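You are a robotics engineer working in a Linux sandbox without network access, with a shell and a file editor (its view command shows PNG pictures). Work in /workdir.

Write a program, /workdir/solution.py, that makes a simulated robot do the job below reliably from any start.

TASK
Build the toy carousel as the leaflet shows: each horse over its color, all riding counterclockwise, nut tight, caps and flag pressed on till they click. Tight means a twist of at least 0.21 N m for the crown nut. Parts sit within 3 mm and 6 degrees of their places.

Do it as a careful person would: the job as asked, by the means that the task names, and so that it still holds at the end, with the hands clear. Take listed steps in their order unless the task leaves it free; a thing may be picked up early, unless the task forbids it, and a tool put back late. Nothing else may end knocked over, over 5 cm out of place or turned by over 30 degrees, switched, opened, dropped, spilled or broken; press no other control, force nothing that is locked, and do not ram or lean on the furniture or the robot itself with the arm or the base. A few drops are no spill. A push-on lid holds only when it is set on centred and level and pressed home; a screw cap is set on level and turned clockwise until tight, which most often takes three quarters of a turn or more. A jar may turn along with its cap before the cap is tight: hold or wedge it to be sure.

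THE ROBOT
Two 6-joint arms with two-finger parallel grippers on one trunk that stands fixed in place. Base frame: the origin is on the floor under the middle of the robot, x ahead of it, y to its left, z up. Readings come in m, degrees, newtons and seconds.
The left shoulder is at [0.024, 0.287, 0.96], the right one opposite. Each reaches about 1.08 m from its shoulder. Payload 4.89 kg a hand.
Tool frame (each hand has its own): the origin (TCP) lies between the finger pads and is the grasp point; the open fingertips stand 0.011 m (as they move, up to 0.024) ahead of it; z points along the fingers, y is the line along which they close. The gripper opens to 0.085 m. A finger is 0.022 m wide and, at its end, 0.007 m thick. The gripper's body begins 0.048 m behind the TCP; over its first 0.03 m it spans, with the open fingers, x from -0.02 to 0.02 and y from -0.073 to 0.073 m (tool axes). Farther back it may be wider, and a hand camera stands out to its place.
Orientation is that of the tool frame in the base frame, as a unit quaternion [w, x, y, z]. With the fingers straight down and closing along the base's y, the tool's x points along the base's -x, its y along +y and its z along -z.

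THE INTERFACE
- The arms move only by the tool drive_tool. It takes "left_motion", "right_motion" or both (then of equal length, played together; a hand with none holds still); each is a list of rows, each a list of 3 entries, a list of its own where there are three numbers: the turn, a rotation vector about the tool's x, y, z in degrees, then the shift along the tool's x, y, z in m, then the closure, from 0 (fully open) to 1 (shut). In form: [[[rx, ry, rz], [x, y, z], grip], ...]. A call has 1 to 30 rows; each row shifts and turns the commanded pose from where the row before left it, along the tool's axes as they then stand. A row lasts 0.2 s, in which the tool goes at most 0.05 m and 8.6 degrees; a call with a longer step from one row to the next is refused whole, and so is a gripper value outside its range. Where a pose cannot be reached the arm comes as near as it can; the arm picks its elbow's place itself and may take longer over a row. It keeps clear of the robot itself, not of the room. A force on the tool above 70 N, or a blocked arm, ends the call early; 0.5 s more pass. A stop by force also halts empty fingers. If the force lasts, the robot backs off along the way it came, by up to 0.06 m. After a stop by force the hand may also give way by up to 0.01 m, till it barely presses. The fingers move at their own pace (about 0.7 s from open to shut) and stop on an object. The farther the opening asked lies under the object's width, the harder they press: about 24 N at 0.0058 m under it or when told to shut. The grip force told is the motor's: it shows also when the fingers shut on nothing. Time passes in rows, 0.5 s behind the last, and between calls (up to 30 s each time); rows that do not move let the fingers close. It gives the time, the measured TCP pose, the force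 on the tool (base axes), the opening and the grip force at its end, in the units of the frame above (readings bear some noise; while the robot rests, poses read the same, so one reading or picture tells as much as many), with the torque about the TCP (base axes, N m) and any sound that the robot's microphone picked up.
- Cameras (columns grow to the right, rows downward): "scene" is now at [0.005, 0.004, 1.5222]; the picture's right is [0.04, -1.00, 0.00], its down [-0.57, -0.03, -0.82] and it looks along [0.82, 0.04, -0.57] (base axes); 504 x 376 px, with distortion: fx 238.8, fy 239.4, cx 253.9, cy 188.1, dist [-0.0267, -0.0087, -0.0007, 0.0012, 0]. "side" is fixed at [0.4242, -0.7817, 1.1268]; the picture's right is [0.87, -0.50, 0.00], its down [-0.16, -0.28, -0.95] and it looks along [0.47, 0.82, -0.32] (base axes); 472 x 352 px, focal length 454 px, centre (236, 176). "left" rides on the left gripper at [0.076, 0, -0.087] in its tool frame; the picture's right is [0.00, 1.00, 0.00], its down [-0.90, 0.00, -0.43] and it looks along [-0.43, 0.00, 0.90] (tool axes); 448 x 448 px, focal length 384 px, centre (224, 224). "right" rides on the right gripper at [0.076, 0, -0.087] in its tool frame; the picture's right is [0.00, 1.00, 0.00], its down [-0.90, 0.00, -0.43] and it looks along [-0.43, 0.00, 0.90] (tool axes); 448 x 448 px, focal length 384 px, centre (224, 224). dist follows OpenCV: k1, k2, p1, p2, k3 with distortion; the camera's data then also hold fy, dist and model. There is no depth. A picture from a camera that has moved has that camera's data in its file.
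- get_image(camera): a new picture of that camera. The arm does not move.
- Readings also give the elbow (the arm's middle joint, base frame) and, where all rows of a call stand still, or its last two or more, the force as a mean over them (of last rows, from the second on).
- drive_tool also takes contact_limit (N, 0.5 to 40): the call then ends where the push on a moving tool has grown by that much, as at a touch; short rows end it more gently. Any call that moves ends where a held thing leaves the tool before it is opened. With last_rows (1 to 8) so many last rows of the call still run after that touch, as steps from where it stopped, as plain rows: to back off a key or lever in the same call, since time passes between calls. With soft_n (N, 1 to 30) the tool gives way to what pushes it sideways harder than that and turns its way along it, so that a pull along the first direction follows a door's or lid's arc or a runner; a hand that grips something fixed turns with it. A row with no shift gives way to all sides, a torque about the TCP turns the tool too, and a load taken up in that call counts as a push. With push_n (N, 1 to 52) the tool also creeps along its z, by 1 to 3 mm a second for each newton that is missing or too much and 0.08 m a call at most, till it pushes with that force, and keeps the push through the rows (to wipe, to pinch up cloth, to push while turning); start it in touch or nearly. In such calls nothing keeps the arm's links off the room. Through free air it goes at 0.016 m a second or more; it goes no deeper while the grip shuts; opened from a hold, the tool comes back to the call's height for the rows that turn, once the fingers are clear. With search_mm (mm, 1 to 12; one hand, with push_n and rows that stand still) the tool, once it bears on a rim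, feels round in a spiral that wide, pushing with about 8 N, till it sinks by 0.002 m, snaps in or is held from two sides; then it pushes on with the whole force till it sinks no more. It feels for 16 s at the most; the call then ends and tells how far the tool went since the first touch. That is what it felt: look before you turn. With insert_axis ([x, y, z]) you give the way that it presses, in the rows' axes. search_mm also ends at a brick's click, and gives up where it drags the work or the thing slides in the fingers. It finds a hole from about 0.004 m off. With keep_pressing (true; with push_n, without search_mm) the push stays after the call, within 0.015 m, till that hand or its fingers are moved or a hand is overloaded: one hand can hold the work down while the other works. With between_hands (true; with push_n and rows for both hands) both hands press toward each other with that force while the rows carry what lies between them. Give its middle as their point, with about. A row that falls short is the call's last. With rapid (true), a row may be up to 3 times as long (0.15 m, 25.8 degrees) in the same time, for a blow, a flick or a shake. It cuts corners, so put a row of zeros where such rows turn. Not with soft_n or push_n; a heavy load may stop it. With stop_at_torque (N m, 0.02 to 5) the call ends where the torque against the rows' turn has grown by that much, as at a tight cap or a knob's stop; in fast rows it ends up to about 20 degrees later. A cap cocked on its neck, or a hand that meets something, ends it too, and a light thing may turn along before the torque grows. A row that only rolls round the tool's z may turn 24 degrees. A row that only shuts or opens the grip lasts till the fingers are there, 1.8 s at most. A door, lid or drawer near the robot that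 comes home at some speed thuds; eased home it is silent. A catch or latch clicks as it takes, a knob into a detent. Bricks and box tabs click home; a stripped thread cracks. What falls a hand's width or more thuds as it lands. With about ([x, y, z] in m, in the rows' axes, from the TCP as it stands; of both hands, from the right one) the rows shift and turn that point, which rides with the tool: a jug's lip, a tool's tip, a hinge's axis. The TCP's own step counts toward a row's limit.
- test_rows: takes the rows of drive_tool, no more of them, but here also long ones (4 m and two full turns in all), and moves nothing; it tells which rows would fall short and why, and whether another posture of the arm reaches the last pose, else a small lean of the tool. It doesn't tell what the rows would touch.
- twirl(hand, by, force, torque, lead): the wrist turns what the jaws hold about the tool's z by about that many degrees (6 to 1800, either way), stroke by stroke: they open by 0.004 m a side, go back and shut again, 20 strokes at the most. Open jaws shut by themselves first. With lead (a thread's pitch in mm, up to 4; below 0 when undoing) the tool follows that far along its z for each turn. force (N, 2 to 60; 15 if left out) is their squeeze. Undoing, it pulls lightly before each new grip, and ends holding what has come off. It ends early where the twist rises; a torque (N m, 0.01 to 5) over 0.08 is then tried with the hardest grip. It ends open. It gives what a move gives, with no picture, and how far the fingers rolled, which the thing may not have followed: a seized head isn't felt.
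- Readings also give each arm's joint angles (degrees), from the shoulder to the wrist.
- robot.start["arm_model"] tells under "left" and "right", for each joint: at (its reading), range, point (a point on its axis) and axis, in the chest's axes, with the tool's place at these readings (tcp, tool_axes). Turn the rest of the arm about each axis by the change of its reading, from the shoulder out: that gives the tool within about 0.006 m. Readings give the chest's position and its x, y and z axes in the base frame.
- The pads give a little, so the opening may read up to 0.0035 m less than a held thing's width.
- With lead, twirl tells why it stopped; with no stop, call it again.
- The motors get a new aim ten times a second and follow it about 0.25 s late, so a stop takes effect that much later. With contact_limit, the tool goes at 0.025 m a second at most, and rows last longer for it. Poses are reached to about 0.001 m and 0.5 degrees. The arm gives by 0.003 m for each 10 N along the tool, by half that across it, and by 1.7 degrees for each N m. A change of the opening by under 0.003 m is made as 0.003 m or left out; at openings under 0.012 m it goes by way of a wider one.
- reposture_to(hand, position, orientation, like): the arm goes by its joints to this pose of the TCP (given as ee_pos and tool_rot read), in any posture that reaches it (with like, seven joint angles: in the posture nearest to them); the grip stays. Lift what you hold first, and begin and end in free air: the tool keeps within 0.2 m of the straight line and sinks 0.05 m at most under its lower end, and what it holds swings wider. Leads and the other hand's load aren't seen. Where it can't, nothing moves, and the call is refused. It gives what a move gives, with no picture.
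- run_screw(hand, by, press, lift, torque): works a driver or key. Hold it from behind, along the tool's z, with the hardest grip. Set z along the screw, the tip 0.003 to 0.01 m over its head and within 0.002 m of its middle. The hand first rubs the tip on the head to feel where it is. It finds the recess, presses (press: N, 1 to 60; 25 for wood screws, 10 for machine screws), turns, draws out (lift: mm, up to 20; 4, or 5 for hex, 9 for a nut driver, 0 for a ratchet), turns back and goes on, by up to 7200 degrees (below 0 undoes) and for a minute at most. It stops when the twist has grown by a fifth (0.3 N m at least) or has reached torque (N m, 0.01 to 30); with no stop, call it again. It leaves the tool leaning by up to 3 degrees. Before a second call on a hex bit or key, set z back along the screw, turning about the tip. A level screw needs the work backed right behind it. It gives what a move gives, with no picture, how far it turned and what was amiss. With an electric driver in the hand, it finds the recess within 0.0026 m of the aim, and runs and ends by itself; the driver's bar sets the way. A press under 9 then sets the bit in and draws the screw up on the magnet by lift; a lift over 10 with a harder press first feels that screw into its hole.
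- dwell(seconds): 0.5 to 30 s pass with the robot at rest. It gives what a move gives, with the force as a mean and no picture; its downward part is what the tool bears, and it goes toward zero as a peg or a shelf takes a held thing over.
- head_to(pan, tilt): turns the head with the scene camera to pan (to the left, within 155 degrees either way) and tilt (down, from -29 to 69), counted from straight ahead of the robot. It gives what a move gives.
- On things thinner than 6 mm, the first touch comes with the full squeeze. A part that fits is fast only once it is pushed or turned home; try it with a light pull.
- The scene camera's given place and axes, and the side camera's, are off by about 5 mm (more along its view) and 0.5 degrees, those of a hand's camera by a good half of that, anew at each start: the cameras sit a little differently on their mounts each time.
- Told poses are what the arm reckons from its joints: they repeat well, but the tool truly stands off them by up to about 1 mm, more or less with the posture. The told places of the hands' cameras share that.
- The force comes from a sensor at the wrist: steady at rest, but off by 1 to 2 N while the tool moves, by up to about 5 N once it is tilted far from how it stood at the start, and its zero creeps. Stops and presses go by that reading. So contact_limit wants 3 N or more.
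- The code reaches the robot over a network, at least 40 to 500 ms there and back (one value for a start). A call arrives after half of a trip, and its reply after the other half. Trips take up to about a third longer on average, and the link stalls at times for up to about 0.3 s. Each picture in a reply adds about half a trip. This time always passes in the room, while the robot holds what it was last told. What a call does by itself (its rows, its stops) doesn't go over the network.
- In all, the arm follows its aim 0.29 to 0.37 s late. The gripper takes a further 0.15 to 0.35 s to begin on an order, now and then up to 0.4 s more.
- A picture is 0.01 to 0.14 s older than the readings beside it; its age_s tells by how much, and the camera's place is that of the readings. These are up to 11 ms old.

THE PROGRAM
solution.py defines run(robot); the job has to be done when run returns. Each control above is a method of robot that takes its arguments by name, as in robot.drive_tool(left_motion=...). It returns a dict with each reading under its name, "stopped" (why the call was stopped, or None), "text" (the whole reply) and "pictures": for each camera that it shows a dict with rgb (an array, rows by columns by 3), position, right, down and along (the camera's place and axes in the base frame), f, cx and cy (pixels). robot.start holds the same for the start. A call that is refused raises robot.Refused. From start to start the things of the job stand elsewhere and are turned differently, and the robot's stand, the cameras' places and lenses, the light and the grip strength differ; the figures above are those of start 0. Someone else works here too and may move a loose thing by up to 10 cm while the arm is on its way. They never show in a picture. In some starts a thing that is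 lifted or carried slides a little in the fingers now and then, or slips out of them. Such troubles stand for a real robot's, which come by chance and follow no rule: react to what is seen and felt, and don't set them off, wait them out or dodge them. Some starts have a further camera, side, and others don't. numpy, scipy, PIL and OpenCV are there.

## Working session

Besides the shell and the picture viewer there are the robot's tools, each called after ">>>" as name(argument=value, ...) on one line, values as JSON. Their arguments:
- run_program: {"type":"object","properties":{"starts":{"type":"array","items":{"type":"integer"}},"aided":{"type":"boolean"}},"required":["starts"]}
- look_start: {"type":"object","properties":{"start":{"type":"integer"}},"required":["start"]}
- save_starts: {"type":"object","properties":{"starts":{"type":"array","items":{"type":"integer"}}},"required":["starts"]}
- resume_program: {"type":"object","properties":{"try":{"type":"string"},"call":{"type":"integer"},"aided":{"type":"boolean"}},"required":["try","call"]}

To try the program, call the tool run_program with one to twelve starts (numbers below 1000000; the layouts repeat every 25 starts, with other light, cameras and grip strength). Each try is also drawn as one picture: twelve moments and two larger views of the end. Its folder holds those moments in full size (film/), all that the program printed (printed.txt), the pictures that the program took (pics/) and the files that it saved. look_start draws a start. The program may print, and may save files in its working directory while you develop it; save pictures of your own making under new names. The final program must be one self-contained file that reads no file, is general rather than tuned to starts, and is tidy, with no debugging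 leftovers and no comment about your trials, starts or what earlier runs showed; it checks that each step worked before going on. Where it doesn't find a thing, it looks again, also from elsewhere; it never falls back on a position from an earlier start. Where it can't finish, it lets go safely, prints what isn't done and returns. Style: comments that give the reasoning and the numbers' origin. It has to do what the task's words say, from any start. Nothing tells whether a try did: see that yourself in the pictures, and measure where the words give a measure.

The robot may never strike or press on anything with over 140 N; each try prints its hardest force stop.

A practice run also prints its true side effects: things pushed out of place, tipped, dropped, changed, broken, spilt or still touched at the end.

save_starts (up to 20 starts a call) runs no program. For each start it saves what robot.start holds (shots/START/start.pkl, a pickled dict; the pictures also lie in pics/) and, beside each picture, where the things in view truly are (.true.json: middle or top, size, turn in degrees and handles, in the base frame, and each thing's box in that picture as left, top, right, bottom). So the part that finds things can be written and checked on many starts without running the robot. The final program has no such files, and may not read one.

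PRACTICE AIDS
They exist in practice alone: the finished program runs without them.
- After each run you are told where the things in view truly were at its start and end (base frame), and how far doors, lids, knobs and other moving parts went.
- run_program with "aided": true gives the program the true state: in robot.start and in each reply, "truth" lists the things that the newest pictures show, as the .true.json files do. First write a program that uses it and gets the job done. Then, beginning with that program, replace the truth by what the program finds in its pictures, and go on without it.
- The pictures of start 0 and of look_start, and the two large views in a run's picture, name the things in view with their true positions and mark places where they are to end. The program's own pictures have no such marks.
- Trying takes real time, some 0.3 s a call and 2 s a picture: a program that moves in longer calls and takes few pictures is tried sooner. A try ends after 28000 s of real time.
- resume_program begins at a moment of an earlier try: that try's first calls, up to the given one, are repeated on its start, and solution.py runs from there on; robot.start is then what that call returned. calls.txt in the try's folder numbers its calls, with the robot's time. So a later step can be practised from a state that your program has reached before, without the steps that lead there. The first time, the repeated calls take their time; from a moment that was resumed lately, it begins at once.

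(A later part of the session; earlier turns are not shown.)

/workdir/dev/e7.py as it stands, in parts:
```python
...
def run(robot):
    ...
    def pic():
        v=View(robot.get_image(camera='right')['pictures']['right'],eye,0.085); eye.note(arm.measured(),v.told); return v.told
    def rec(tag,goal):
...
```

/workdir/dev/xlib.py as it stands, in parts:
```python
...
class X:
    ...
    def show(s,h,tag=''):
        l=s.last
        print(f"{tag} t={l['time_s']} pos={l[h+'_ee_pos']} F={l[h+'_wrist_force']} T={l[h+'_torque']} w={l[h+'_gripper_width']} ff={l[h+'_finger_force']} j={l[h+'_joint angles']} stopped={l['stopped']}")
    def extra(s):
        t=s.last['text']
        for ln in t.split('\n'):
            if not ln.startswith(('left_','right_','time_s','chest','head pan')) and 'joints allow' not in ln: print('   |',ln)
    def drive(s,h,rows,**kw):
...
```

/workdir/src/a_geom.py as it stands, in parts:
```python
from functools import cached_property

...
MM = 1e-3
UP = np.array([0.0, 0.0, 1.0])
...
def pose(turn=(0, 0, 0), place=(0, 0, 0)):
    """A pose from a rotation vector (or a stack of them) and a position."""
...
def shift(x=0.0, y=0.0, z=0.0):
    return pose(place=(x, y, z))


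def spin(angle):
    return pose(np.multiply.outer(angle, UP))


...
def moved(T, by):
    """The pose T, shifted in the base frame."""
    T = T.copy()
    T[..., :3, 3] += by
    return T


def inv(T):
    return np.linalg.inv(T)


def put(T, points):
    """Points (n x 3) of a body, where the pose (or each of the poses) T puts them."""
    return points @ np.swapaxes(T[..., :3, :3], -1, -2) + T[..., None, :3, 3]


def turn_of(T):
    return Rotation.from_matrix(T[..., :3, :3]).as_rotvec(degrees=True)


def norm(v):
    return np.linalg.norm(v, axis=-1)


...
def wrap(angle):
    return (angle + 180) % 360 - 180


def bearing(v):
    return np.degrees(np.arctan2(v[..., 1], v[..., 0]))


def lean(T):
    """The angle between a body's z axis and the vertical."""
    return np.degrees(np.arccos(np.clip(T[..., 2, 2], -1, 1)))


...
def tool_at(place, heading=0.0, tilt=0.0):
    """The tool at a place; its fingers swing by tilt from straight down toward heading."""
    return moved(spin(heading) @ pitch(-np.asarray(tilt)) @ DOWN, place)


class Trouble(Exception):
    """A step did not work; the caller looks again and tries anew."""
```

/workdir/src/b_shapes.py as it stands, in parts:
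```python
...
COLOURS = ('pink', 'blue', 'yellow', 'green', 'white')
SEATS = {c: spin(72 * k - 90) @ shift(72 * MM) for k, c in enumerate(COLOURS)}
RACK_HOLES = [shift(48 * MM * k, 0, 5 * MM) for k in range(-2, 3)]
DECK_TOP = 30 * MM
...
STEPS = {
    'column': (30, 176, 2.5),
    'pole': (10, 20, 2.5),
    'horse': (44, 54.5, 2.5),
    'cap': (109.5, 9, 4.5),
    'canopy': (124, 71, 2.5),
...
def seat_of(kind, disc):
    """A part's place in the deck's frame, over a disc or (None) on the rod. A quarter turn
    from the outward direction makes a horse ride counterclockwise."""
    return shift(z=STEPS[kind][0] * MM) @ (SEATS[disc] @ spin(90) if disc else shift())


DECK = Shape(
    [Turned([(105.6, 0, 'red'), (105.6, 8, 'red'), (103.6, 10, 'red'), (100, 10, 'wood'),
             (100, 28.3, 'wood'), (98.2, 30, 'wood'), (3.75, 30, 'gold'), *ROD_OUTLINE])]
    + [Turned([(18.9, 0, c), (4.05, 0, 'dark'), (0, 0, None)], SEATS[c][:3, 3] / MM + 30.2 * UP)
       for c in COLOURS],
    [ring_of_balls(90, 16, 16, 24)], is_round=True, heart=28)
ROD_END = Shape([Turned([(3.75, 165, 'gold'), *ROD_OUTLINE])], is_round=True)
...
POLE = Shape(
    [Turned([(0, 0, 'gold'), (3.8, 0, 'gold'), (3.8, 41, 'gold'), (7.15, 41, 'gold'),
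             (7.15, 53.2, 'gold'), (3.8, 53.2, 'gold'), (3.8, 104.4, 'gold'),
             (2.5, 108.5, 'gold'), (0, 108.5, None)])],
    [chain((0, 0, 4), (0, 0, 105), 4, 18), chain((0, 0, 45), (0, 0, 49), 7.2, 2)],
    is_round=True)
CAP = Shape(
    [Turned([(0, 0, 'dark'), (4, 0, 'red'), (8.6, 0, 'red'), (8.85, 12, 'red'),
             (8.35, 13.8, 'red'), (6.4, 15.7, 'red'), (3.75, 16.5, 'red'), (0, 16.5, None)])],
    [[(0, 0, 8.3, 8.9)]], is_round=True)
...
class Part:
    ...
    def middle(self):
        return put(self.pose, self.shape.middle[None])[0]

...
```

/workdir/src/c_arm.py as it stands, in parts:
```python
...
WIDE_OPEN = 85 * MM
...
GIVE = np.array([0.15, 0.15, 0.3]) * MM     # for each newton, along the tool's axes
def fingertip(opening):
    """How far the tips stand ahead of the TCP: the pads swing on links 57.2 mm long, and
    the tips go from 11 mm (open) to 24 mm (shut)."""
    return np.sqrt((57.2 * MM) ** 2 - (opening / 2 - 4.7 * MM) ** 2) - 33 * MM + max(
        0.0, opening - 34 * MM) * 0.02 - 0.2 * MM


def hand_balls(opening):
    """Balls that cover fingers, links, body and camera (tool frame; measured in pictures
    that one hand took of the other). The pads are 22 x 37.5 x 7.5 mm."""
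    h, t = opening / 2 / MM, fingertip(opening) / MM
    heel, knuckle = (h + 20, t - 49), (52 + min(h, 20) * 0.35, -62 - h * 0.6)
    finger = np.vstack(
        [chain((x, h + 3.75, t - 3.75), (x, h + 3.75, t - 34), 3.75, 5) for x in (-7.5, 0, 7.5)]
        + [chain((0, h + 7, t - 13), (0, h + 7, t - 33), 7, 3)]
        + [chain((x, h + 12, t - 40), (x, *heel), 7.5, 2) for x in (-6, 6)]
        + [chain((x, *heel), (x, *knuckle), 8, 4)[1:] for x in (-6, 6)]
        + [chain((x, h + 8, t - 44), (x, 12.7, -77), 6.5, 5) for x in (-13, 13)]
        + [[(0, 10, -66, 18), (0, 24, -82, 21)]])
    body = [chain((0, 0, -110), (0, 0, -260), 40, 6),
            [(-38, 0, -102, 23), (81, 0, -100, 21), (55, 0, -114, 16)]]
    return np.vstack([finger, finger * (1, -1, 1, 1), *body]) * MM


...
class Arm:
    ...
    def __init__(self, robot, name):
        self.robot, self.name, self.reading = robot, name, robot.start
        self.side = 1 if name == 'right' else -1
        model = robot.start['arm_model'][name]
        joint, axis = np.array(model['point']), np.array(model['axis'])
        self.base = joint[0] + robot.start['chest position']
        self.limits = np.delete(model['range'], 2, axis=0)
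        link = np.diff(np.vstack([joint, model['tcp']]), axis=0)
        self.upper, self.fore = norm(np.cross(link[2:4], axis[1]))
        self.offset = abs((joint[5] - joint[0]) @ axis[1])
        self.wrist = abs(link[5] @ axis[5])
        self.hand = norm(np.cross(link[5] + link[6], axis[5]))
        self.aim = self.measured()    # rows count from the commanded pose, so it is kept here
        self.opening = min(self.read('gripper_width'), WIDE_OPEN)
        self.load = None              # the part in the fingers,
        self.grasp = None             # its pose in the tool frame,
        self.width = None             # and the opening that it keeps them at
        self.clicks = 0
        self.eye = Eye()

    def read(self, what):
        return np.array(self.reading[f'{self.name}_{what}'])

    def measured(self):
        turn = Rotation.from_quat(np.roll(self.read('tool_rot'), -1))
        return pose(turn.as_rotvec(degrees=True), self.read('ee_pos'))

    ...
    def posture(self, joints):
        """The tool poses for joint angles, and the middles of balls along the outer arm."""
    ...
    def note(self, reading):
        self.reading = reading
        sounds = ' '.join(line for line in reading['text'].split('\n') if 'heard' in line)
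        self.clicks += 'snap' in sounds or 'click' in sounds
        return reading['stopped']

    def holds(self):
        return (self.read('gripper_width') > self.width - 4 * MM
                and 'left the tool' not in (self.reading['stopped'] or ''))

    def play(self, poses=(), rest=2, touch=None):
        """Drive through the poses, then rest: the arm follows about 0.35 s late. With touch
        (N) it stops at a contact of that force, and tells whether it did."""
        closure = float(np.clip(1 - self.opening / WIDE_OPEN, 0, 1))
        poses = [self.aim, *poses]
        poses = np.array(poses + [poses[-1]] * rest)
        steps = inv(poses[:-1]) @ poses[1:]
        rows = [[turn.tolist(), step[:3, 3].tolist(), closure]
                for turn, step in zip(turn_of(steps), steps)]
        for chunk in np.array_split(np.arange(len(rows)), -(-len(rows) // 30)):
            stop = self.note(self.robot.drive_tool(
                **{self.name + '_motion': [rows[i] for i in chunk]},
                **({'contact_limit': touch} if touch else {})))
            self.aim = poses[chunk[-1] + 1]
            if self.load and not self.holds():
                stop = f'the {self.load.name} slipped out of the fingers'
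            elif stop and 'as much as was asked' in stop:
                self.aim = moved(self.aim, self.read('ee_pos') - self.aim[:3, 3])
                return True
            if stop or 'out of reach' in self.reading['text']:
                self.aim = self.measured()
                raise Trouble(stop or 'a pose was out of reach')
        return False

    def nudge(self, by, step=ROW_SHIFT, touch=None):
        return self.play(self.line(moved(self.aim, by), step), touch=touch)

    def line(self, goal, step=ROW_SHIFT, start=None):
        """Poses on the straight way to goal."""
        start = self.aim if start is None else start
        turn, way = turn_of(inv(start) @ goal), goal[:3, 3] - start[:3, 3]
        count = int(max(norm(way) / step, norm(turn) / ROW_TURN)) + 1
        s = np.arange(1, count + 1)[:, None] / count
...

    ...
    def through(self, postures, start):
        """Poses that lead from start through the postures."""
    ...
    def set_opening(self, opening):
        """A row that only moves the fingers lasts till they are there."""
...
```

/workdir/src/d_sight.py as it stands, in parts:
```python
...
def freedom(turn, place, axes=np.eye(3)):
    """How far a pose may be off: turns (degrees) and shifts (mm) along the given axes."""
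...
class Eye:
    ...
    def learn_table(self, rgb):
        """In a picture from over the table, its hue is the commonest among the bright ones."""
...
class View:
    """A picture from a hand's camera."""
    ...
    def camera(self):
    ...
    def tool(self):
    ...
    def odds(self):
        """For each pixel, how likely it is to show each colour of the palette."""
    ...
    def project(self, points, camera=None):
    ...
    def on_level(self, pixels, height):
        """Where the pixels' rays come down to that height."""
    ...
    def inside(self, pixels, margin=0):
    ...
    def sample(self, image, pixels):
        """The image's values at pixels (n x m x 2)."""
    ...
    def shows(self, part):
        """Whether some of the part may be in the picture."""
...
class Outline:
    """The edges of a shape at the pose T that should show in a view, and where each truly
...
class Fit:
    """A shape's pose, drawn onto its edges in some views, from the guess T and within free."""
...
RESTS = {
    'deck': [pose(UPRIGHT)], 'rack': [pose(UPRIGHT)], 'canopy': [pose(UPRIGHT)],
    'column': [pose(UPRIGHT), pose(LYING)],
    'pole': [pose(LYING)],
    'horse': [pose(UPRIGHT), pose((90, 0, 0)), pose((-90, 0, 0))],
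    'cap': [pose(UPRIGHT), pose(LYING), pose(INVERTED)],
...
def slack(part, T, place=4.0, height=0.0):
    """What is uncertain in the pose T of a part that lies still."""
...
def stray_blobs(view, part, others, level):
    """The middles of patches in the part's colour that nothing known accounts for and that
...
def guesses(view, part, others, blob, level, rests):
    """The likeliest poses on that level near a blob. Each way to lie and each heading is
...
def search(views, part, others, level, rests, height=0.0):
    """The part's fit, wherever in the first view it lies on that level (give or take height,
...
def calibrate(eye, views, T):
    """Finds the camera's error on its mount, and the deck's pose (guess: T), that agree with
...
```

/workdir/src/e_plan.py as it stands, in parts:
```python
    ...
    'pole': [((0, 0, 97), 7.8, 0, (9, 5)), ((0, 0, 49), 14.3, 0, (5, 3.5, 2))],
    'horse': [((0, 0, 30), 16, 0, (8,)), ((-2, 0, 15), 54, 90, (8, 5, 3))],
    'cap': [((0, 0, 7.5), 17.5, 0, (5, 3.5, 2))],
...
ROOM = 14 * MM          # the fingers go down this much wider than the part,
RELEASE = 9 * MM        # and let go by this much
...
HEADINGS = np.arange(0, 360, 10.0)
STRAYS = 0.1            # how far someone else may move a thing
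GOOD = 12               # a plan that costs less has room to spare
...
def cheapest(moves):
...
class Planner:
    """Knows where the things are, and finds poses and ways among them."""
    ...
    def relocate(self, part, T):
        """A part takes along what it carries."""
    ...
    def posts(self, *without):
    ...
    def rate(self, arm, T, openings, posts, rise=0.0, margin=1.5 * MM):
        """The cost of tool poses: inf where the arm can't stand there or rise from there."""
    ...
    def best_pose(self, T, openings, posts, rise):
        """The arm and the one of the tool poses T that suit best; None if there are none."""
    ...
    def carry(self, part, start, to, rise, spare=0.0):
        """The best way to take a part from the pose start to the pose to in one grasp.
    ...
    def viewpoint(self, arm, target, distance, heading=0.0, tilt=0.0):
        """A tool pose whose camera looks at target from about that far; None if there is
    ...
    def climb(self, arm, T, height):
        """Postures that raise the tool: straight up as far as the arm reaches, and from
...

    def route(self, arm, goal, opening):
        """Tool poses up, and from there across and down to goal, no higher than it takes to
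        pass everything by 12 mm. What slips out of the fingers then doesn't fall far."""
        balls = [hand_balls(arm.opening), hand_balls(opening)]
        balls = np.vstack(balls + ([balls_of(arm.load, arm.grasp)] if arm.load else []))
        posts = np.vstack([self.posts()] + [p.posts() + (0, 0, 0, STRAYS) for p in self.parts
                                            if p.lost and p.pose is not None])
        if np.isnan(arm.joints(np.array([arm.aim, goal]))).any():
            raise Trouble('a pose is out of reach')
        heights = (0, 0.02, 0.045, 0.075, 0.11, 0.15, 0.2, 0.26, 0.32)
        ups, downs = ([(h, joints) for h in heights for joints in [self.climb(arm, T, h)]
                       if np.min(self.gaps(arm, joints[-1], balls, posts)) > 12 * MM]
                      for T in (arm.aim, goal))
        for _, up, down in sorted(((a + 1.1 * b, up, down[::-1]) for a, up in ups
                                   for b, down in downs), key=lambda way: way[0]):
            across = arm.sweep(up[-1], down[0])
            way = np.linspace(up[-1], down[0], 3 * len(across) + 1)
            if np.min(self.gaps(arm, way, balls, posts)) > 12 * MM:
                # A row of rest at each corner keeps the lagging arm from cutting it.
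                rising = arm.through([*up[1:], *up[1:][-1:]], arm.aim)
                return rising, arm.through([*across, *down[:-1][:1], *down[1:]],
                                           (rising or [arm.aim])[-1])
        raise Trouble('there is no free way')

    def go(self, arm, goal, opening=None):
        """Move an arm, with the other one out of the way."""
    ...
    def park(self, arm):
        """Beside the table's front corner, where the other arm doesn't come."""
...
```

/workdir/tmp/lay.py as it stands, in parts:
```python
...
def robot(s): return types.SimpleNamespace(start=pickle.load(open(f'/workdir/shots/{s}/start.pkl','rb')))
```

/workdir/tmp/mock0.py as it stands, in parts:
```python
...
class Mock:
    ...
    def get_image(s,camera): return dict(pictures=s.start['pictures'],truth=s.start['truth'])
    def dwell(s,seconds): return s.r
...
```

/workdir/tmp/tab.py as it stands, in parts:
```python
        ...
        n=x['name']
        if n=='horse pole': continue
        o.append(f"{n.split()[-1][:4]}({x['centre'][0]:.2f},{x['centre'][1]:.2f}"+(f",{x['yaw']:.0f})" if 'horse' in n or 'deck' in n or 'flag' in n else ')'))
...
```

```bash
cd /workdir; sed -i 's/((-2, 0, 15), 54, 90, (8, 5, 3))/((-5, 0, 15), 63, 90, (8, 5, 3))/' src/e_plan.py
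cat > src/f_look.py <<'EOF'


# ---------------------------------------------------------------------------------------
# Keeping track: every picture is checked against all that should show in it.
# ---------------------------------------------------------------------------------------

# Tool poses (x, y to the arm's own side, height over the table, heading, tilt) from which a
# hand's camera takes in its half of all that the arms can reach.
LOOKOUTS = ((0.66, 0.14, 0.32, 0, 0), (0.66, 0.44, 0.32, 0, 0), (0.83, 0.42, 0.31, 10, 8),
            (0.82, 0.15, 0.31, -10, 8))
# Headings and tilts that see the deck from all sides, for finding the camera's error.
AROUND = ((-80, 0), (-45, 25), (0, 35), (45, 25), (80, 0), (0, 0))
# No loose part stands taller than 0.115 m.
UNKNOWN_GROUND = np.array([0.8, 0, 0.115, 0.8])


class Lookout:
    def __init__(self, robot, world):
        self.robot, self.world = robot, world

    def others(self, *without):
        return [(p.shape, p.pose) for p in self.world.parts
                if not (p.lost or p in without or p.on and p.on.lost)]

    def anchor(self):
        """The part by which the carousel is seen from above."""
        return self.world.canopy if self.world.canopy.on else self.world.deck

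    def snap(self, arm):
        picture = self.robot.get_image(camera=arm.name)['pictures'][arm.name]
        view = View(picture, arm.eye, arm.read('gripper_width'))
        arm.eye.note(arm.measured(), view.told)
        if arm.eye.table_colour is None:
            arm.eye.learn_table(view.rgb)
        arm.aim = moved(arm.aim, view.tool[:3, 3] - arm.aim[:3, 3])
        cells = self.world.cells
        pixels = view.project(np.dstack([cells, np.full(cells.shape[:2], self.world.table)]))
        self.world.bare |= view.inside(pixels) & (view.sample(view.odds[..., :1], pixels)[..., 0] > 0.6)
        return view

    def look(self, arm, *closely):
        """Take a picture and bring all poses up to date. The anchor and the parts named are
        measured; for other loose things it is enough that they are still there."""
        view, anchor = self.snap(arm), self.anchor()
        view.fits = {}
        if arm.load:
            self.measure_grasp(view, arm)
        loose = [p for p in self.world.parts if p.on is None and p is not self.world.deck]
        for part in dict.fromkeys([anchor, *closely, *loose]):
            if not (part.lost or part is arm.load or part.on and part.on.lost) and view.shows(part):
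                self.track(view, part, part is anchor or part in closely)
        for part in self.world.parts:
            if part.lost and not part.fallen:
                self.spot(part, [view])
        return view

    def track(self, view, part, closely):
        world, others, T, pivot = self.world, self.others(part), part.pose, None
        if not closely:
            outline = Outline(view, part.shape, T, others, 4)
            if outline.share < 0.6 or outline.support(T)[0] > 0.45:
                return
        if part is self.anchor():
            # The height is left a little free, so that the errors of arm and camera are the
            # same for the carousel as for the part in the hand.
            T = moved(T, (world.table - world.deck.pose[2, 3]) * UP)
            free = slack(part, T, 3, 0.8)
        elif part.kind == 'pole' and part.on:
            # A pole leans in its hole, about the middle of its 20 mm in there.
            free, pivot = freedom((1.3, 1.3, 0), (0.3, 0.3, 0.5)), T[:3, 3] + 10 * MM * UP
        else:
            free = slack(part, T, *((1.5, 2) if part.on else (4, 0)))
        fit = Fit([view], part.shape, T, others, free, 16 if closely else 10, pivot)
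        view.fits[part] = fit
        if part is self.anchor() and fit.count > 50:
            if fit.support > 0.5:
                world.relocate(world.deck, fit.pose @ inv(part.pose) @ world.deck.pose)
            else:
                part.lost = True
        elif fit.support > 0.55 and fit.share > 0.3:
            world.relocate(part, fit.pose)
        elif fit.support < 0.35 and fit.share > 0.5 and part.on is not world.deck:
            part.lost = True

    def measure_grasp(self, view, arm):
        """Where the held part truly is. It can turn about the closing line and slide between
        the pads, but hardly move across them."""
        part, closing = arm.load, view.tool[:3, 1]
        axes = np.transpose([np.cross(closing, UP), closing, UP])
        others, best = self.others(part), None
        for slid in (0, -6, 6, -12):
            fit = Fit([view], part.shape, moved(view.tool @ arm.grasp, slid * MM * UP), others,
                      freedom((0.5, 3, 0.7), (2, 1.2, 2.5), axes), 16, view.tool[:3, 3])
            best = fit if best is None or fit.agreement > best.agreement else best
            if best.support > 0.7:
                break
        view.fits[part] = best
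        if best.support > 0.45:
            arm.grasp = inv(view.tool) @ best.pose
        self.world.relocate(part, view.tool @ arm.grasp)

    def rod_top(self, view):
        """The rod's tip, measured on its own where it shows."""
        deck = self.world.deck
        fit = Fit([view], ROD_END, deck.pose, self.others(deck),
                  freedom((0, 0, 0), (1.0, 1.0, 0.4)), 6)
        T = fit.pose if fit.support > 0.6 and fit.share > 0.4 else deck.pose
        return put(T, ROD_END.height * UP[None])[0]

    def spot(self, part, views):
        """Search pictures for a part that stands or lies as it did before, but elsewhere."""
        world = self.world
        if part.kind == 'pole' and (part.pose is None or lean(part.pose) < 20):
            return False
        carousel = part is world.canopy and part.on
        level = world.table + (STEPS['canopy'][0] * MM if carousel else 0)
        rests = RESTS[part.kind][:5 if part.kind == 'flag' else 1]
        if part.pose is not None and lean(part.pose) > 20:
            rests = [part.pose]
        for view in views:
            fit = search([view], part, self.others(part), level, rests,
                         15 if part is world.deck and part.pose is None else 0)
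            if fit:
                self.found(part, fit.pose)
                return True
        return False

    def found(self, part, T):
        world = self.world
        if part is world.rack and part.pose is None:
            for pole, hole in zip(world.kind('pole'), RACK_HOLES):
                pole.pose, pole.on, pole.lost = T @ hole, part, False
        if part.pose is None:
            part.pose = T
        elif part is world.rack and T[:3, 0] @ part.pose[:3, 0] < 0:
            world.relocate(part, T @ spin(180))     # its two ends look alike
        elif part is world.canopy and part.on:
            world.relocate(world.deck, moved(world.deck.pose, T[:3, 3] - part.pose[:3, 3]))
        else:
            world.relocate(part, T)
        part.lost = part.fallen = False

    def visit(self, arm, target, distance, heading=0.0, tilt=0.0):
        """Bring the arm's camera to bear on a point, if it can get there."""
        T = self.world.viewpoint(arm, target, distance, heading, tilt)
        if T is not None:
            self.world.go(arm, T, WIDE_OPEN)
        return T is not None

    def tour(self, arm):
        """Goes through the arm's lookouts, yielding at each."""
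        for x, y, z, heading, tilt in LOOKOUTS:
            place = (x, -arm.side * y, self.world.table + z)
            self.world.go(arm, tool_at(place, -arm.side * heading, tilt), WIDE_OPEN)
            yield

    def survey(self):
        """Each hand finds its camera's error on the deck, then the parts on its side."""
        world, heights = self.world, []
        world.caution = [UNKNOWN_GROUND + (0, 0, world.table, 0)]
        for arm in world.arms[::-1]:
            self.adjust(arm)
            heights.append(world.deck.pose[2, 3])
            world.table = np.mean(heights)
            views = [self.snap(arm) for _ in self.tour(arm)]
            for part in world.parts:
                if part.lost:
                    self.spot(part, views)
        world.caution = []

    def adjust(self, arm):
        """Calibrates a camera. The views keep wide of the rod and must all agree, as the deck
        may be moved meanwhile."""
        world, deck = self.world, self.world.deck
        for _ in range(4):
            deck.lost = True
            if not any(self.spot(deck, [self.snap(arm)]) for _ in self.tour(arm)):
                continue
            world.caution[1:], views = [deck.posts() + (0, 0, 0, STRAYS)], []
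            for heading, tilt in AROUND:
                if self.visit(arm, deck.pose[:3, 3] + DECK_TOP * UP, 0.29, heading, tilt):
                    views.append(self.snap(arm))
                    if Fit(views[-1:], DECK, deck.pose, [], slack(deck, deck.pose, 6, 6),
                           16).support < 0.55:
                        break
            else:
                T, support = calibrate(arm.eye, views, deck.pose)
                if support > 0.65:
                    deck.pose = T
                    return
            arm.eye.error = shift()
        raise Trouble('the deck was not found')

    def nearest_first(self, point):
        return sorted(self.world.arms, key=lambda arm: norm(point - arm.base))

    def find_lost(self):
        for part in self.world.parts:
            if part.lost:
                self.world.caution = [UNKNOWN_GROUND + (0, 0, self.world.table, 0)]
                try:
                    self.find(part)
                finally:
                    self.world.caution = []

    def find(self, part):
        """Look for a part round where it was, from several sides, then all over the table."""
        def sights():
            if part.pose is not None:
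                near = np.r_[part.middle()[:2], self.world.table]
                for heading, tilt in ((0, -10), (70, 0), (-70, 0), (0, 20)):
                    for arm in self.nearest_first(near):
                        if self.visit(arm, near, 0.33, heading, tilt):
                            yield arm
                            break
            for arm in self.world.arms:
                yield from (arm for _ in self.tour(arm))

        for arm in sights():
            view = self.look(arm)
            if part.lost and (part.fallen or part.kind == 'pole'):
                self.examine(part, view)
            if not part.lost:
                return
        raise Trouble(f'the {part.name} was not found')

    def examine(self, part, view):
        """A fallen part may lie in any way, on the table or on the deck. One picture often
        can't tell how, so each patch of its colour is looked at from three sides."""
        world, others = self.world, self.others(part)
        for blob in stray_blobs(view, part, others, world.table)[:4]:
            for level in world.table + np.array([0, DECK_TOP]):
                point = view.on_level(blob, level + 0.01)
                on_deck = norm(point[:2] - world.deck.pose[:2, 3]) < 0.1
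                if on_deck != (level > world.table):
                    continue
                free = [slack(part, T, 6, 6) for T in RESTS[part.kind]]
                hints = [Fit([view], part.shape, T, others, slack(part, T, 6, 6), 10)
                         for T in guesses(view, part, others, blob, level, RESTS[part.kind])]
                if not any(f.support > 0.45 and f.ground > 0.4 for f in hints):
                    continue
                views = []
                for heading, tilt in ((0, 0), (65, 15), (-65, 15)):
                    arms = (a for a in self.nearest_first(point)
                            if self.visit(a, point, 0.22 + part.shape.radius, heading, tilt))
                    views += [self.snap(arm) for arm in itertools.islice(arms, 1)]
                fits = [Fit(views, part.shape, T, others, freedom((8, 8, 8), (4, 4, 4)), 16)
                        for T in guesses(views[0], part, others,
                                         views[0].project(point), level, RESTS[part.kind])]
                best = max(fits, key=lambda f: f.agreement, default=None)
                if best and best.support > 0.55:
                    return self.found(part, best.pose)
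EOF
cat > src/g_job.py <<'EOF'


# ---------------------------------------------------------------------------------------
# The job.
# ---------------------------------------------------------------------------------------

HOVER = 0.06            # the hand looks at a part from this far above its grasp
CREEP = 2 * MM          # a row's step where a touch is due: it then ends at under 10 N
TOUCH = 4               # N; the force reading is off by 1 to 2 N in motion
HARDEST = 56            # N; push fits take 45 N at the most
TWIST = 0.3             # N m; well over the 0.21 asked, as the reading is off by about 0.05
PITCH = 1.25            # mm, of the rod's thread
# Offsets at which a part that has caught is tried again, in a widening spiral.
PECKS = [0.55 * MM * k ** 0.6 * np.array([np.cos(2.4 * k), np.sin(2.4 * k), 0]) for k in range(10)]


class Job:
    def __init__(self, robot):
        self.robot = robot
        self.world = Planner(robot)
        self.lookout = Lookout(robot, self.world)
        self.deck = self.world.deck

    def mounted(self, kind):
        return [part for part in self.world.kind(kind) if part.on is self.deck]

    def persist(self, step, *args):
        """Call a step till it tells that all is done; after trouble, look and try anew."""
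        troubles = 0
        for _ in range(40):
            try:
                self.empty_hands()
                self.lookout.find_lost()
                if step(*args):
                    return
            except (Trouble, self.robot.Refused) as trouble:
                troubles += 1
                print(f'Trouble: {trouble}')
                if troubles > 7:
                    raise
        raise Trouble('no headway')

    def build(self):
        self.lookout.survey()
        self.persist(self.bring_deck_near)
        for kind in STEPS:
            if kind == 'canopy':
                self.persist(self.true_up_horse)
                self.persist(self.bring_deck_near)
            self.persist(self.mount_next, kind)

    # -- Taking and setting down --------------------------------------------------------

    def reach_for(self, move, spare=0.0):
        """Hover over the part till it is seen to lie still, then go down round it."""
        world, arm, part = self.world, move.arm, move.part
        opening = min(move.width + ROOM + spare, WIDE_OPEN)
        for _ in range(3):
            before = part.pose
            world.go(arm, moved(part.pose @ inv(move.grasp), HOVER * UP), opening)
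            self.lookout.look(arm, part)
            if part.lost or part.on and part.on.lost:
                raise Trouble(f'the {part.name} is not where it was')
            if norm(part.pose[:3, 3] - before[:3, 3]) < 4 * MM:
                break
        else:
            raise Trouble(f'the {part.name} keeps moving')
        T = part.pose @ inv(move.grasp)
        if np.isinf(world.rate(arm, T[None], (opening,), world.posts(part), margin=0)):
            raise Trouble(f'the {part.name} has to be taken in another way')
        self.descend(arm, T)

    def descend(self, arm, T):
        arm.play(arm.line(moved(T, 0.03 * UP), 0.02))
        if arm.play(arm.line(T, 4 * MM), touch=TOUCH + 1) and arm.aim[2, 3] > T[2, 3] + 3 * MM:
            raise Trouble('the fingers met something on their way down')

    def pick(self, move):
        arm, part = move.arm, move.part
        self.reach_for(move)
        arm.set_opening(0)
        width = arm.read('gripper_width')
        if not 0.8 * move.width - 1.5 * MM < width < move.width + 4 * MM:
            arm.set_opening(min(move.width + ROOM, WIDE_OPEN))
            raise Trouble(f'the fingers missed the {part.name}')
        arm.load, arm.grasp, arm.width = part, inv(arm.measured()) @ part.pose, width
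        arm.origin, part.on = (part.pose, part.on), None

    def release(self, arm):
        part = arm.load
        self.world.relocate(part, arm.measured() @ arm.grasp)
        arm.load = None
        arm.set_opening(min(arm.width + RELEASE, WIDE_OPEN))

    def set_down(self, arm, to, rise=0.02):
        """Lower the held part till the table takes it."""
        part = arm.load
        self.world.go(arm, moved(to @ inv(arm.grasp), rise * UP))
        self.lookout.look(arm)
        arm.play(arm.line(moved(to @ inv(arm.grasp), rise * UP)))
        arm.nudge(-(rise + 3 * MM) * UP, CREEP, TOUCH)
        self.release(arm)
        self.world.relocate(part, moved(to, (self.world.table - put(to, part.shape.corners)[:, 2].min()) * UP))

    def empty_hands(self):
        """After trouble: note what has fallen, and put back what is still held."""
        for arm in self.world.arms:
            part = arm.load
            if part and arm.holds():
                to, holder = arm.origin
                self.set_down(arm, to, 0.025 if holder else 0.02)
                part.pose, part.on = to, holder
            elif part:
                T = arm.measured() @ arm.grasp
                arm.load, part.lost, part.fallen = None, True, True
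                self.world.relocate(part, set_down(part.shape, T, np.r_[T[:2, 3], self.world.table]))
                self.robot.dwell(seconds=2)

    # -- Mounting -------------------------------------------------------------------------

    def mount_next(self, kind):
        """Mount one more part of a kind, or make the last one fast. True when all are done."""
        world = self.world
        for part in self.mounted(kind):
            if kind in ('cap', 'flag', 'nut') and not part.fast:
                self.tighten(part) if kind == 'nut' else self.press(part)
                return False
        loose = [part for part in world.kind(kind) if part.on is not self.deck]
        if not loose:
            return True
        move, disc = self.choose(kind, loose)
        if kind == 'canopy' and not move.is_relay:
            # Once held, it hides the whole carousel from the camera.
            if self.lookout.visit(move.arm, self.deck.pose[:3, 3] + 0.12 * UP, 0.24):
                self.lookout.look(move.arm)
        self.pick(move)
        if move.is_relay:
            self.set_down(move.arm, move.to)
        else:
            move.part.disc = disc
            self.insert(move.arm, move.to)
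        return False

    def choose(self, kind, loose):
        """The next carry. The far discs come first, while nothing stands before them."""
        world, deck = self.world, self.deck
        taken = [part.disc for part in self.mounted(kind)]
        discs = [None] if len(world.kind(kind)) == 1 else sorted(
            (c for c in COLOURS if c not in taken), key=lambda c: -(deck.pose @ SEATS[c])[0, 3])
        rise, plans = (STEPS[kind][1] + 15) * MM, []
        for relay in (False, True):
            for disc in discs:
                to = deck.pose @ seat_of(kind, disc)
                move = cheapest(world.relay(p, to, rise) if relay else world.carry(p, p.pose, to, rise)
                                for p in loose if kind != 'horse' or p.colour == disc)
                if move and move.cost < GOOD + 8 * relay:
                    return move, disc
                plans += [(move, disc)] if move else []
        if not plans:
            raise Trouble(f'no way was found to bring a {kind} to its place')
        return min(plans, key=lambda plan: plan[0].cost)

    def pole_at(self, disc):
        return next(pole for pole in self.mounted('pole') if pole.disc == disc)

    def placing(self, arm, to, rise):
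        """The pose that the held part is to have at the seat to: a round one is turned as
        suits the arm, if the way it was planned no longer does."""
        part, world = arm.load, self.world
        turns = wrap(HEADINGS) if part.shape.is_round else np.zeros(1)
        T = to @ spin(turns)
        cost = world.rate(arm, T @ inv(arm.grasp), (arm.width, arm.width + RELEASE),
                          world.posts(), rise, margin=0) + abs(turns) / 8
        if np.isinf(cost.min()):
            raise Trouble(f'the {part.name} does not get to its place as it is held')
        return T[cost.argmin()]

    def insert(self, arm, to):
        world, part = self.world, arm.load
        _, mouth, high = np.array(STEPS[part.kind]) * MM
        pole = [self.pole_at(part.disc)] if part.kind in ('horse', 'cap') else []
        clicks, error = arm.clicks, np.zeros(3)

        def target(view):
            """The seat, and the part's pose where it meets the pin's tip or the hole."""
            seat = self.deck.pose @ seat_of(part.kind, part.disc)
            seat = moved(to, seat[:3, 3] - to[:3, 3]) if part.shape.is_round else seat
            if pole:
                tip = put(pole[0].pose, POLE.height * UP[None])[0]
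            elif part.kind == 'pole' or view is None:
                tip = seat[:3, 3]
            else:
                tip = self.lookout.rod_top(view)
                seat = moved(seat, np.r_[tip[:2] - seat[:2, 3], 0])
            return seat, moved(seat, np.r_[tip[:2] - seat[:2, 3], mouth])

        for _ in range(3):
            # From 25 mm up the pin still shows past the part; then once more from close by.
            view = None
            for gap in (25, 25, 25, 5, 5):
                to = self.placing(arm, target(view)[0], mouth + 10 * MM)
                T = moved(target(view)[1], gap * MM * UP) @ inv(arm.grasp)
                aside = norm(T[:2, 3] - arm.aim[:2, 3])
                if view and aside < (8 if gap == 25 else 1.5) * MM and arm.aim[2, 3] < T[2, 3] + 4 * MM:
                    continue
                arm.play(arm.line(T, 0.01)) if aside < 8 * MM else world.go(arm, T)
                view = self.lookout.look(arm, *pole)
                if self.lookout.anchor().lost:
                    raise Trouble('the carousel is not where it was')
            if self.lower(arm, *target(view), view.tool, high):
                break
            arm.nudge((target(None)[1][2, 3] + 25 * MM - (arm.aim @ arm.grasp)[2, 3]) * UP, 0.01)
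        else:
            raise Trouble(f'the {part.name} does not go on')
        self.release(arm)
        part.on, part.fast = self.deck, arm.clicks > clicks
        part.pose = moved(target(None)[0], (part.pose[2, 3] - target(None)[0][2, 3]) * UP)
        self.confirm(arm, part)

    def lower(self, arm, seat, entry, tool, high):
        """Slide the held part from entry down to its seat. Where it catches, it is eased off
        and tried a little aside. True if it is down."""
        here, depth = (tool @ arm.grasp)[:3, 3], entry[2, 3] - seat[2, 3]
        to_tool = arm.aim[:3, 3] - here
        stride = 1 if arm.load.kind == 'pole' else 1.6
        # A leaning pole is met at its tip, and drawn upright on the way down.
        levels = np.array([-3 * MM, max(depth - 7 * MM, 0), depth])
        path = np.array([seat[:3, 3], entry[:3, 3], entry[:3, 3]])
        height = here[2] - seat[2, 3]

        def at(level, offset):
            place = [np.interp(level, levels, path[:, k]) for k in (0, 1)] + [seat[2, 3] + level]
            return moved(arm.aim, place + to_tool + offset - arm.aim[:3, 3])

        for offset in np.array(PECKS) * stride:
            arm.play([at(height, offset)])
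            steps = np.linspace(height, levels[0], int((height - levels[0]) / CREEP) + 2)[1:]
            arm.play([at(level, offset) for level in steps], touch=TOUCH)
            height = (arm.measured() @ arm.grasp)[2, 3] - seat[2, 3]
            if height < high:
                return True
            height += 3 * MM
            arm.nudge(3 * MM * UP)
        return False

    def confirm(self, arm, part):
        """See that a part which was let go sits where it should."""
        arm.play(arm.through(self.world.climb(arm, arm.aim, 0.045)[1:], arm.aim))
        fit = self.lookout.look(arm, part).fits.get(part)
        if fit and fit.share > 0.5 and fit.support < 0.3:
            part.on, part.lost, part.fallen = None, True, True
            raise Trouble(f'the {part.name} did not stay in its place')

    # -- Making fast ----------------------------------------------------------------------

    def press(self, part):
        """Push a cap or the flag home with the fingertips, harder step by step, till it
        clicks. On the flag they stand 7 mm apart, astride its staff and pennant."""
        world, is_flag = self.world, part.kind == 'flag'
        opening, top = (7 * MM, 16.6 * MM) if is_flag else (0.0, CAP.height)
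        headings = bearing(part.pose[:2, 0]) + (np.array([0, 180]) if is_flag else HEADINGS)
        # A leaning hand bears with the lower edge of its tips, which are 22 mm wide.
        T = np.concatenate([tool_at((0, 0, top), headings, tilt)
                            @ shift(np.sign(tilt) * 10.5 * MM, 0, -fingertip(opening))
                            for tilt in (0, *range(10, 50, 5), -10, -20, -30)])
        best = world.best_pose(moved(T, part.pose[:3, 3]), (opening,), world.posts(part, *self.under(part)), 0.03)
        if best is None:
            raise Trouble(f'no hand gets at the {part.name}')
        arm, T, before = *best, part.pose[:3, 3]
        world.go(arm, moved(T, 0.035 * UP), opening)
        self.lookout.look(arm, part)
        if self.lookout.anchor().lost or norm(part.pose[:3, 3] - before) > 8 * MM:
            return
        arm.play(arm.line(moved(T, part.pose[:3, 3] - before + 7 * MM * UP), 0.01), rest=4)
        zero, clicks = arm.read('wrist_force'), arm.clicks
        if not arm.nudge(-14 * MM * UP, CREEP, TOUCH):
            raise Trouble(f'the {part.name} was not felt')
        # The arm gives twice as much along the tool as across it; the aim allows for that,
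        # so that the push stays vertical and doesn't drag the carousel.
        give = arm.aim[:3, :3] @ np.diag(GIVE) @ arm.aim[:3, :3].T
        for push in range(8, HARDEST + 1, 6):
            if arm.clicks > clicks:
                break
            by = give @ (arm.read('wrist_force') - zero - push * UP)
            arm.play([moved(arm.aim, by * min(1, 3 * MM / norm(by)))], rest=3)
        part.fast = arm.clicks > clicks
        arm.nudge(0.03 * UP, 0.01)
        if not part.fast:
            raise Trouble(f'the {part.name} did not click')

    def under(self, part):
        return [self.pole_at(part.disc)] if part.disc else []

    def over_rod(self, deck_pose, height):
        """Upright tool poses on the rod's axis, with the tips that far over the table."""
        return tool_at(deck_pose[:3, 3] + (height + fingertip(27 * MM)) * UP, HEADINGS)

    def tighten(self, nut):
        """Screw the nut down by two more turns, or till it is tight."""
        world, opening = self.world, 27 * MM + ROOM
        T = self.over_rod(self.deck.pose, nut.pose[2, 3] - self.deck.pose[2, 3] + 3 * MM)
        best = world.best_pose(T, (opening,), world.posts(), 0.0)
        if best is None:
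            raise Trouble('no hand gets upright over the nut')
        arm, T = best
        world.go(arm, world.raised(arm, T, 0.04), opening)
        view = self.lookout.look(arm, nut)
        if self.lookout.anchor().lost or norm(self.deck.pose[:2, 3] - T[:2, 3]) > 8 * MM:
            return
        place = np.r_[self.lookout.rod_top(view)[:2], nut.pose[2, 3] + 3 * MM + fingertip(27 * MM)]
        T = moved(T, place - T[:3, 3])
        arm.play(arm.through(world.climb(arm, T, 0.02)[:0:-1], arm.aim))
        if arm.play(arm.line(T, CREEP), touch=TOUCH) and arm.aim[2, 3] > T[2, 3] + 3 * MM:
            raise Trouble('the fingers met something on their way down')
        stop = arm.note(self.robot.twirl(hand=arm.name, by=720, lead=PITCH, torque=TWIST))
        nut.pose = moved(nut.pose, (arm.measured()[2, 3] - T[2, 3]) * UP)
        arm.aim = arm.measured()
        arm.set_opening(opening)
        self.confirm(arm, nut)
        gap = nut.pose[2, 3] - self.deck.pose[2, 3] - STEPS['nut'][0] * MM
        nut.fast = 'torque asked for' in (stop or '') and gap < 2.5 * MM

    def true_up_horse(self):
        return True

    def bring_deck_near(self):
        return True

    def finish(self):
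        """Let go of everything, get clear, and tell what isn't done."""
        for step in (self.empty_hands, *(lambda arm=arm: self.world.park(arm) for arm in self.world.arms)):
            try:
                step()
            except (Trouble, self.robot.Refused) as trouble:
                print(f'Trouble: {trouble}')
        for kind in STEPS:
            for part in self.world.kind(kind):
                if part.on is not self.deck:
                    print(f'Not done: a {part.name} is not mounted.')
                elif kind in ('cap', 'nut', 'flag') and not part.fast:
                    print(f'Not done: a {part.name} is not fast.')


def run(robot):
    job = Job(robot)
    try:
        job.build()
    except (Trouble, robot.Refused) as trouble:
        print(f'Giving up: {trouble}')
    job.finish()
EOF
python - <<'EOF'
def sub(f,a,b,n=1):
    s=open(f).read(); assert s.count(a)>=1,(f,a); open(f,'w').write(s.replace(a,b) if n==0 else s.replace(a,b,n))
sub('src/a_geom.py','from functools import','import itertools\nfrom functools import')
sub('src/e_plan.py','''    def route(self''','''    def raised(self, arm, T, height):
        return arm.posture(self.climb(arm, T, height)[-1])[0]

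    def route(self''')
sub('src/c_arm.py','''        self.clicks = 0
''','''        self.origin = None            # where that part was taken, and from what
        self.clicks = 0
''')
EOF
cat > dev/hook.py <<'EOF'


# ---- DEV HOOK (not part of the final program) ----
import pickle, time as _time, copy as _copy
np.set_printoptions(precision=1, suppress=True, linewidth=200)
_log = open('dev.txt', 'w'); _states = open('states.pkl', 'wb'); _G = dict(n=0, t=0, truth=None)
def LOG(*a): print('%6.1f' % _G['t'], *a, file=_log, flush=True)
def _wrap(cls, name, before=None, after=None):
    f = getattr(cls, name)
    def g(self, *a, **k):
        if before: before(self, *a, **k)
        t = _time.process_time(); r = f(self, *a, **k)
        if after: after(self, r, _time.process_time() - t, *a, **k)
        return r
    setattr(cls, name, g)
def _nm(p): return p.name + ('@' + p.disc if p.disc and p.kind != 'horse' else '')
def _true(p):
    c = [a for a in _G['truth'] or [] if p.kind in a['name'] and (p.kind not in ('horse', 'pole') or a['name'] == {'horse': 'carousel horse', 'pole': 'horse pole'}[p.kind])]
    if not c or p.pose is None: return ''
    a = min(c, key=lambda a: norm(np.array(a['centre']) - p.middle()))
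    return ' E%s t%s' % ((p.middle() - a['centre']) / MM, a['tilt']) + (' y%.0f' % wrap(bearing(p.pose[:2, 0]) - a['yaw']) if p.kind in ('horse', 'deck') else '')
class _Robot:
    def __init__(s, r): s.r = r; s.start = r.start; s.Refused = r.Refused; s.calls = 0
    def __getattr__(s, name):
        def call(**k):
            r = getattr(s.r, name)(**k); s.calls += 1
            _G['t'] = r.get('time_s', _G['t'])
            if name == 'get_image': _G['truth'] = r.get('truth'); _G['pic'] = r['pictures'][k['camera']]
            extra = [l for l in r['text'].split('\n') if not l.startswith(('left_', 'right_', 'time_s', 'chest', 'head pan')) and 'joints allow' not in l and 'as much as was asked' not in l and l.strip()]
            if name != 'get_image' and extra: LOG('   |', s.calls, name, ' / '.join(extra)[:400])
            return r
        return call
def _snap(self, view, dt, arm):
    _G['n'] += 1; w = self.world; p = dict(_G['pic']); p['png'] = cv2.imencode('.png', p.pop('rgb')[:, :, ::-1])[1]
    pickle.dump(dict(n=_G['n'], t=_G['t'], arm=arm.name, pic=p, truth=_G['truth'], eye=dict(arm.eye.__dict__), width=float(arm.read('gripper_width')), table=w.table,
                     load=arm.load and w.parts.index(arm.load), grasp=arm.grasp, parts=[dict(pose=q.pose, lost=q.lost, fallen=q.fallen, on=q.on and w.parts.index(q.on), disc=q.disc, fast=q.fast) for q in w.parts]), _states); _states.flush()
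_wrap(Lookout, 'snap', after=_snap)
def _look0(self, arm, *c): _G['before'] = {p: p.pose for p in self.world.parts}; _G['grasp'] = arm.grasp
def _look(self, view, dt, arm, *c):
    out = []
    for p, f in view.fits.items():
        d = (p.middle() - put(_G['before'][p], p.shape.middle[None])[0]) / MM if p is not arm.load else (arm.grasp[:3, 3] - _G['grasp'][:3, 3]) / MM
        out.append('%s%s s%.2f h%.2f n%d d%s l%.1f%s%s' % ('*' if p is arm.load else '', _nm(p), f.support, f.share, f.count, d, lean(p.pose), _true(p), ' LOST' if p.lost else ''))
    LOG('  look#%d' % _G['n'], arm.name[0], 'c%d' % self.robot.calls, '%.1fs' % dt, ' ; '.join(out))
_wrap(Lookout, 'look', _look0, _look)
_wrap(Lookout, 'found', after=lambda s, r, dt, p, T: LOG('  found#%d' % _G['n'], _nm(p), T[:3, 3] / MM, 'lean %.0f' % lean(T), _true(p)))
_wrap(Lookout, 'adjust', after=lambda s, r, dt, arm: LOG('adjust', arm.name, turn_of(arm.eye.error), arm.eye.error[:3, 3] / MM, s.world.deck.pose[:3, 3] / MM, _true(s.world.deck)))
_wrap(Lookout, 'find', lambda s, p: LOG('FIND', _nm(p)))
_wrap(Lookout, 'rod_top', after=lambda s, r, dt, v: LOG('    rod', (r - put(s.world.deck.pose, ROD_END.height * UP[None])[0]) / MM) if _G.get('rod') != _G['n'] and not _G.update(rod=_G['n']) else 0)
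_wrap(Job, 'choose', after=lambda s, r, dt, k, l: LOG('PLAN', r[0].part.name, r[1], r[0].arm.name, 'cost %.1f' % r[0].cost, 'relay' * r[0].is_relay, 'tilt %.0f/%.0f' % (180 - lean(r[0].part.pose @ inv(r[0].grasp)), 180 - lean(r[0].to @ inv(r[0].grasp))), '%.1fs' % dt))
_wrap(Job, 'pick', after=lambda s, r, dt, m: LOG('  picked w%.1f' % (m.arm.width / MM)))
for _n in ('press', 'tighten'): _wrap(Job, _n, lambda s, p, n=_n: LOG(n.upper(), _nm(p)))
def _lower0(s, arm, seat, entry, tool, high): _G['low'] = (seat, entry, arm)
_wrap(Job, 'lower', _lower0, lambda s, r, *a: _G.update(low=None))
def _play(arm, r, dt, poses=(), rest=2, touch=None):
    if _G.get('low') and touch:
        seat, entry, _ = _G['low']; T = arm.measured() @ arm.grasp
        LOG('    down', 'touch' if r else 'free', 'h %.1f' % ((T[2, 3] - seat[2, 3]) / MM), 'xy-entry', (T[:2, 3] - entry[:2, 3]) / MM, 'xy-seat', (T[:2, 3] - seat[:2, 3]) / MM, 'F', arm.read('wrist_force'))
    elif _G.get('low') and len(poses) == 1 and rest == 2:
        seat, entry, _ = _G['low']; T = arm.measured() @ arm.grasp; _G['from'] = (T[:2, 3] - entry[:2, 3]) / MM
    elif rest == 3 or (touch and r): LOG('    push' if rest == 3 else '    touch', 'z %.1f' % (arm.measured()[2, 3] / MM), 'F', arm.read('wrist_force'))
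_wrap(Arm, 'play', after=_play)
_print = print
def print(*a, **k):
    _print(*a, **k)
    if 'file' not in k: LOG('PRINT', *a)
_run = run
def run(robot):
    _G['robot'] = r = _Robot(robot); _run(r); LOG('END cpu %.0f' % _time.process_time())
    for c in ('scene', 'side'):
        try: t = robot.get_image(camera=c).get('truth'); pickle.dump(t, open(f'end_{c}.pkl', 'wb'))
        except Exception: pass
EOF
cat > dev.sh <<'EOF'
#!/bin/sh
cd /workdir; ./build.sh src/[a-y]_*.py dev/hook.py "$@"
EOF
chmod +x dev.sh; ./dev.sh; python -c "import pyflakes" 
```

```text
1873 solution.pyTraceback (most recent call last):
  File "<string>", line 1, in <module>
    import pyflakes
ModuleNotFoundError: No module named 'pyflakes'
```

>>> run_program(starts=[25], aided=true)

```text
start 25: the program ran to its end; ended at 679 s after 329 calls; force stops 6, the hardest at 87 N; side effects: cs column is still touched; picture: runs/011_start25/film.png
truly, at the start (base frame, m): carousel deck middle [0.801, 0.078, 0.843], turned -92.0 degrees; center column middle [0.646, 0.474, 0.792], turned -134.0 degrees; horse pole middle [0.914, -0.098, 0.799], turned -175.0 degrees; carousel horse middle [0.68, -0.13, 0.772], turned -66.0 degrees; horse pole middle [0.918, -0.146, 0.799], turned -175.0 degrees; carousel horse middle [0.732, -0.097, 0.772], turned -91.0 degrees; horse pole middle [0.922, -0.194, 0.799], turned -175.0 degrees; carousel horse middle [0.636, -0.227, 0.772], turned 95.0 degrees; horse pole middle [0.926, -0.241, 0.799], turned -175.0 degrees; carousel horse middle [0.806, -0.315, 0.772], turned -94.0 degrees; horse pole middle [0.93, -0.289, 0.799], turned -175.0 degrees; carousel horse middle [0.851, -0.123, 0.772], turned 117.0 degrees; striped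 canopy middle [0.877, 0.377, 0.768], turned 86.0 degrees; pole cap middle [0.733, -0.265, 0.748], turned -81.0 degrees; pole cap middle [1.055, -0.149, 0.748], turned 108.0 degrees; pole cap middle [0.746, -0.224, 0.748], turned -113.0 degrees
truly, at the end (base frame, m): carousel deck middle [0.706, 0.101, 0.843], turned -91.0 degrees; center column middle [0.503, 0.52, 1.071], turned -158.0 degrees; horse pole middle [0.914, -0.098, 0.799], turned -175.0 degrees; carousel horse middle [0.68, -0.13, 0.772], turned -66.0 degrees; horse pole middle [0.918, -0.146, 0.799], turned -175.0 degrees; carousel horse middle [0.732, -0.097, 0.772], turned -91.0 degrees; horse pole middle [0.922, -0.194, 0.799], turned -175.0 degrees; carousel horse middle [0.636, -0.227, 0.772], turned 95.0 degrees; horse pole middle [0.926, -0.241, 0.799], turned -175.0 degrees; carousel horse middle [0.806, -0.315, 0.772], turned -94.0 degrees; horse pole middle [0.93, -0.289, 0.799], turned -175.0 degrees; carousel horse middle [0.851, -0.123, 0.772], turned 117.0 degrees; striped canopy middle [0.877, 0.377, 0.768], turned 86.0 degrees; pole cap middle [0.733, -0.265, 0.748], turned -81.0 degrees; pole cap middle [1.055, -0.149, 0.748], turned 108.0 degrees; pole cap middle [0.746, -0.224, 0.748], turned -113.0 degrees
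Trouble: the column does not go on
Trouble: the column slipped out of the fingers
Trouble: the column does not go on
Trouble: stopped in row 10 (left hand): the force on the tool passed its limit at 87 N (the readings are from after the stop); the commanded pose is now the measured one
Trouble: stopped in row 16 (left hand): the force on the tool passed its limit at 70 N (the readings are from after the stop); the commanded pose is now the measured one
Trouble: stopped in row 17 (left hand): the force on the tool passed its limit at 84 N (the readings are from after the stop); the commanded pose is now the measured one
Trouble: stopped in row 16 (left hand): the force on the tool passed its limit at 70 N (the readings are from after the stop); the commanded pose is now the measured one
Trouble: stopped in row 16 (left hand): the force on the tool passed its limit at 70 N (the readings are from after the stop); the commanded pose is now the measured one
Giving up: stopped in row 16 (left hand): the force on the tool passed its limit at 70 N (the readings are from after the stop); the commanded pose is now the measured one
Trouble: stopped in row 16 (left hand): the force on the tool passed its limit at 70 N (the readings are from after the stop); the commanded pose is now the measured one
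Not done: a column is not mounted.
Not done: a pole is not mounted.
Not done: a pole is not mounted.
Not done: a pole is not mounted.
Not done: a pole is not mounted.
Not done: a pole is not mounted.
Not done: a pink horse is not mounted.
Not done: a blue horse is not mounted.
Not done: a yellow horse is not mounted.
Not done: a green horse is not mounted.
Not done: a white horse is not mounted.
Not done: a cap is not mounted.
Not done: a cap is not mounted.
Not done: a cap is not mounted.
Not done: a cap is not mounted.
Not done: a cap is not mounted.
Not done: a canopy is not mounted.
Not done: a nut is not mounted.
Not done: a flag is not mounted.
```

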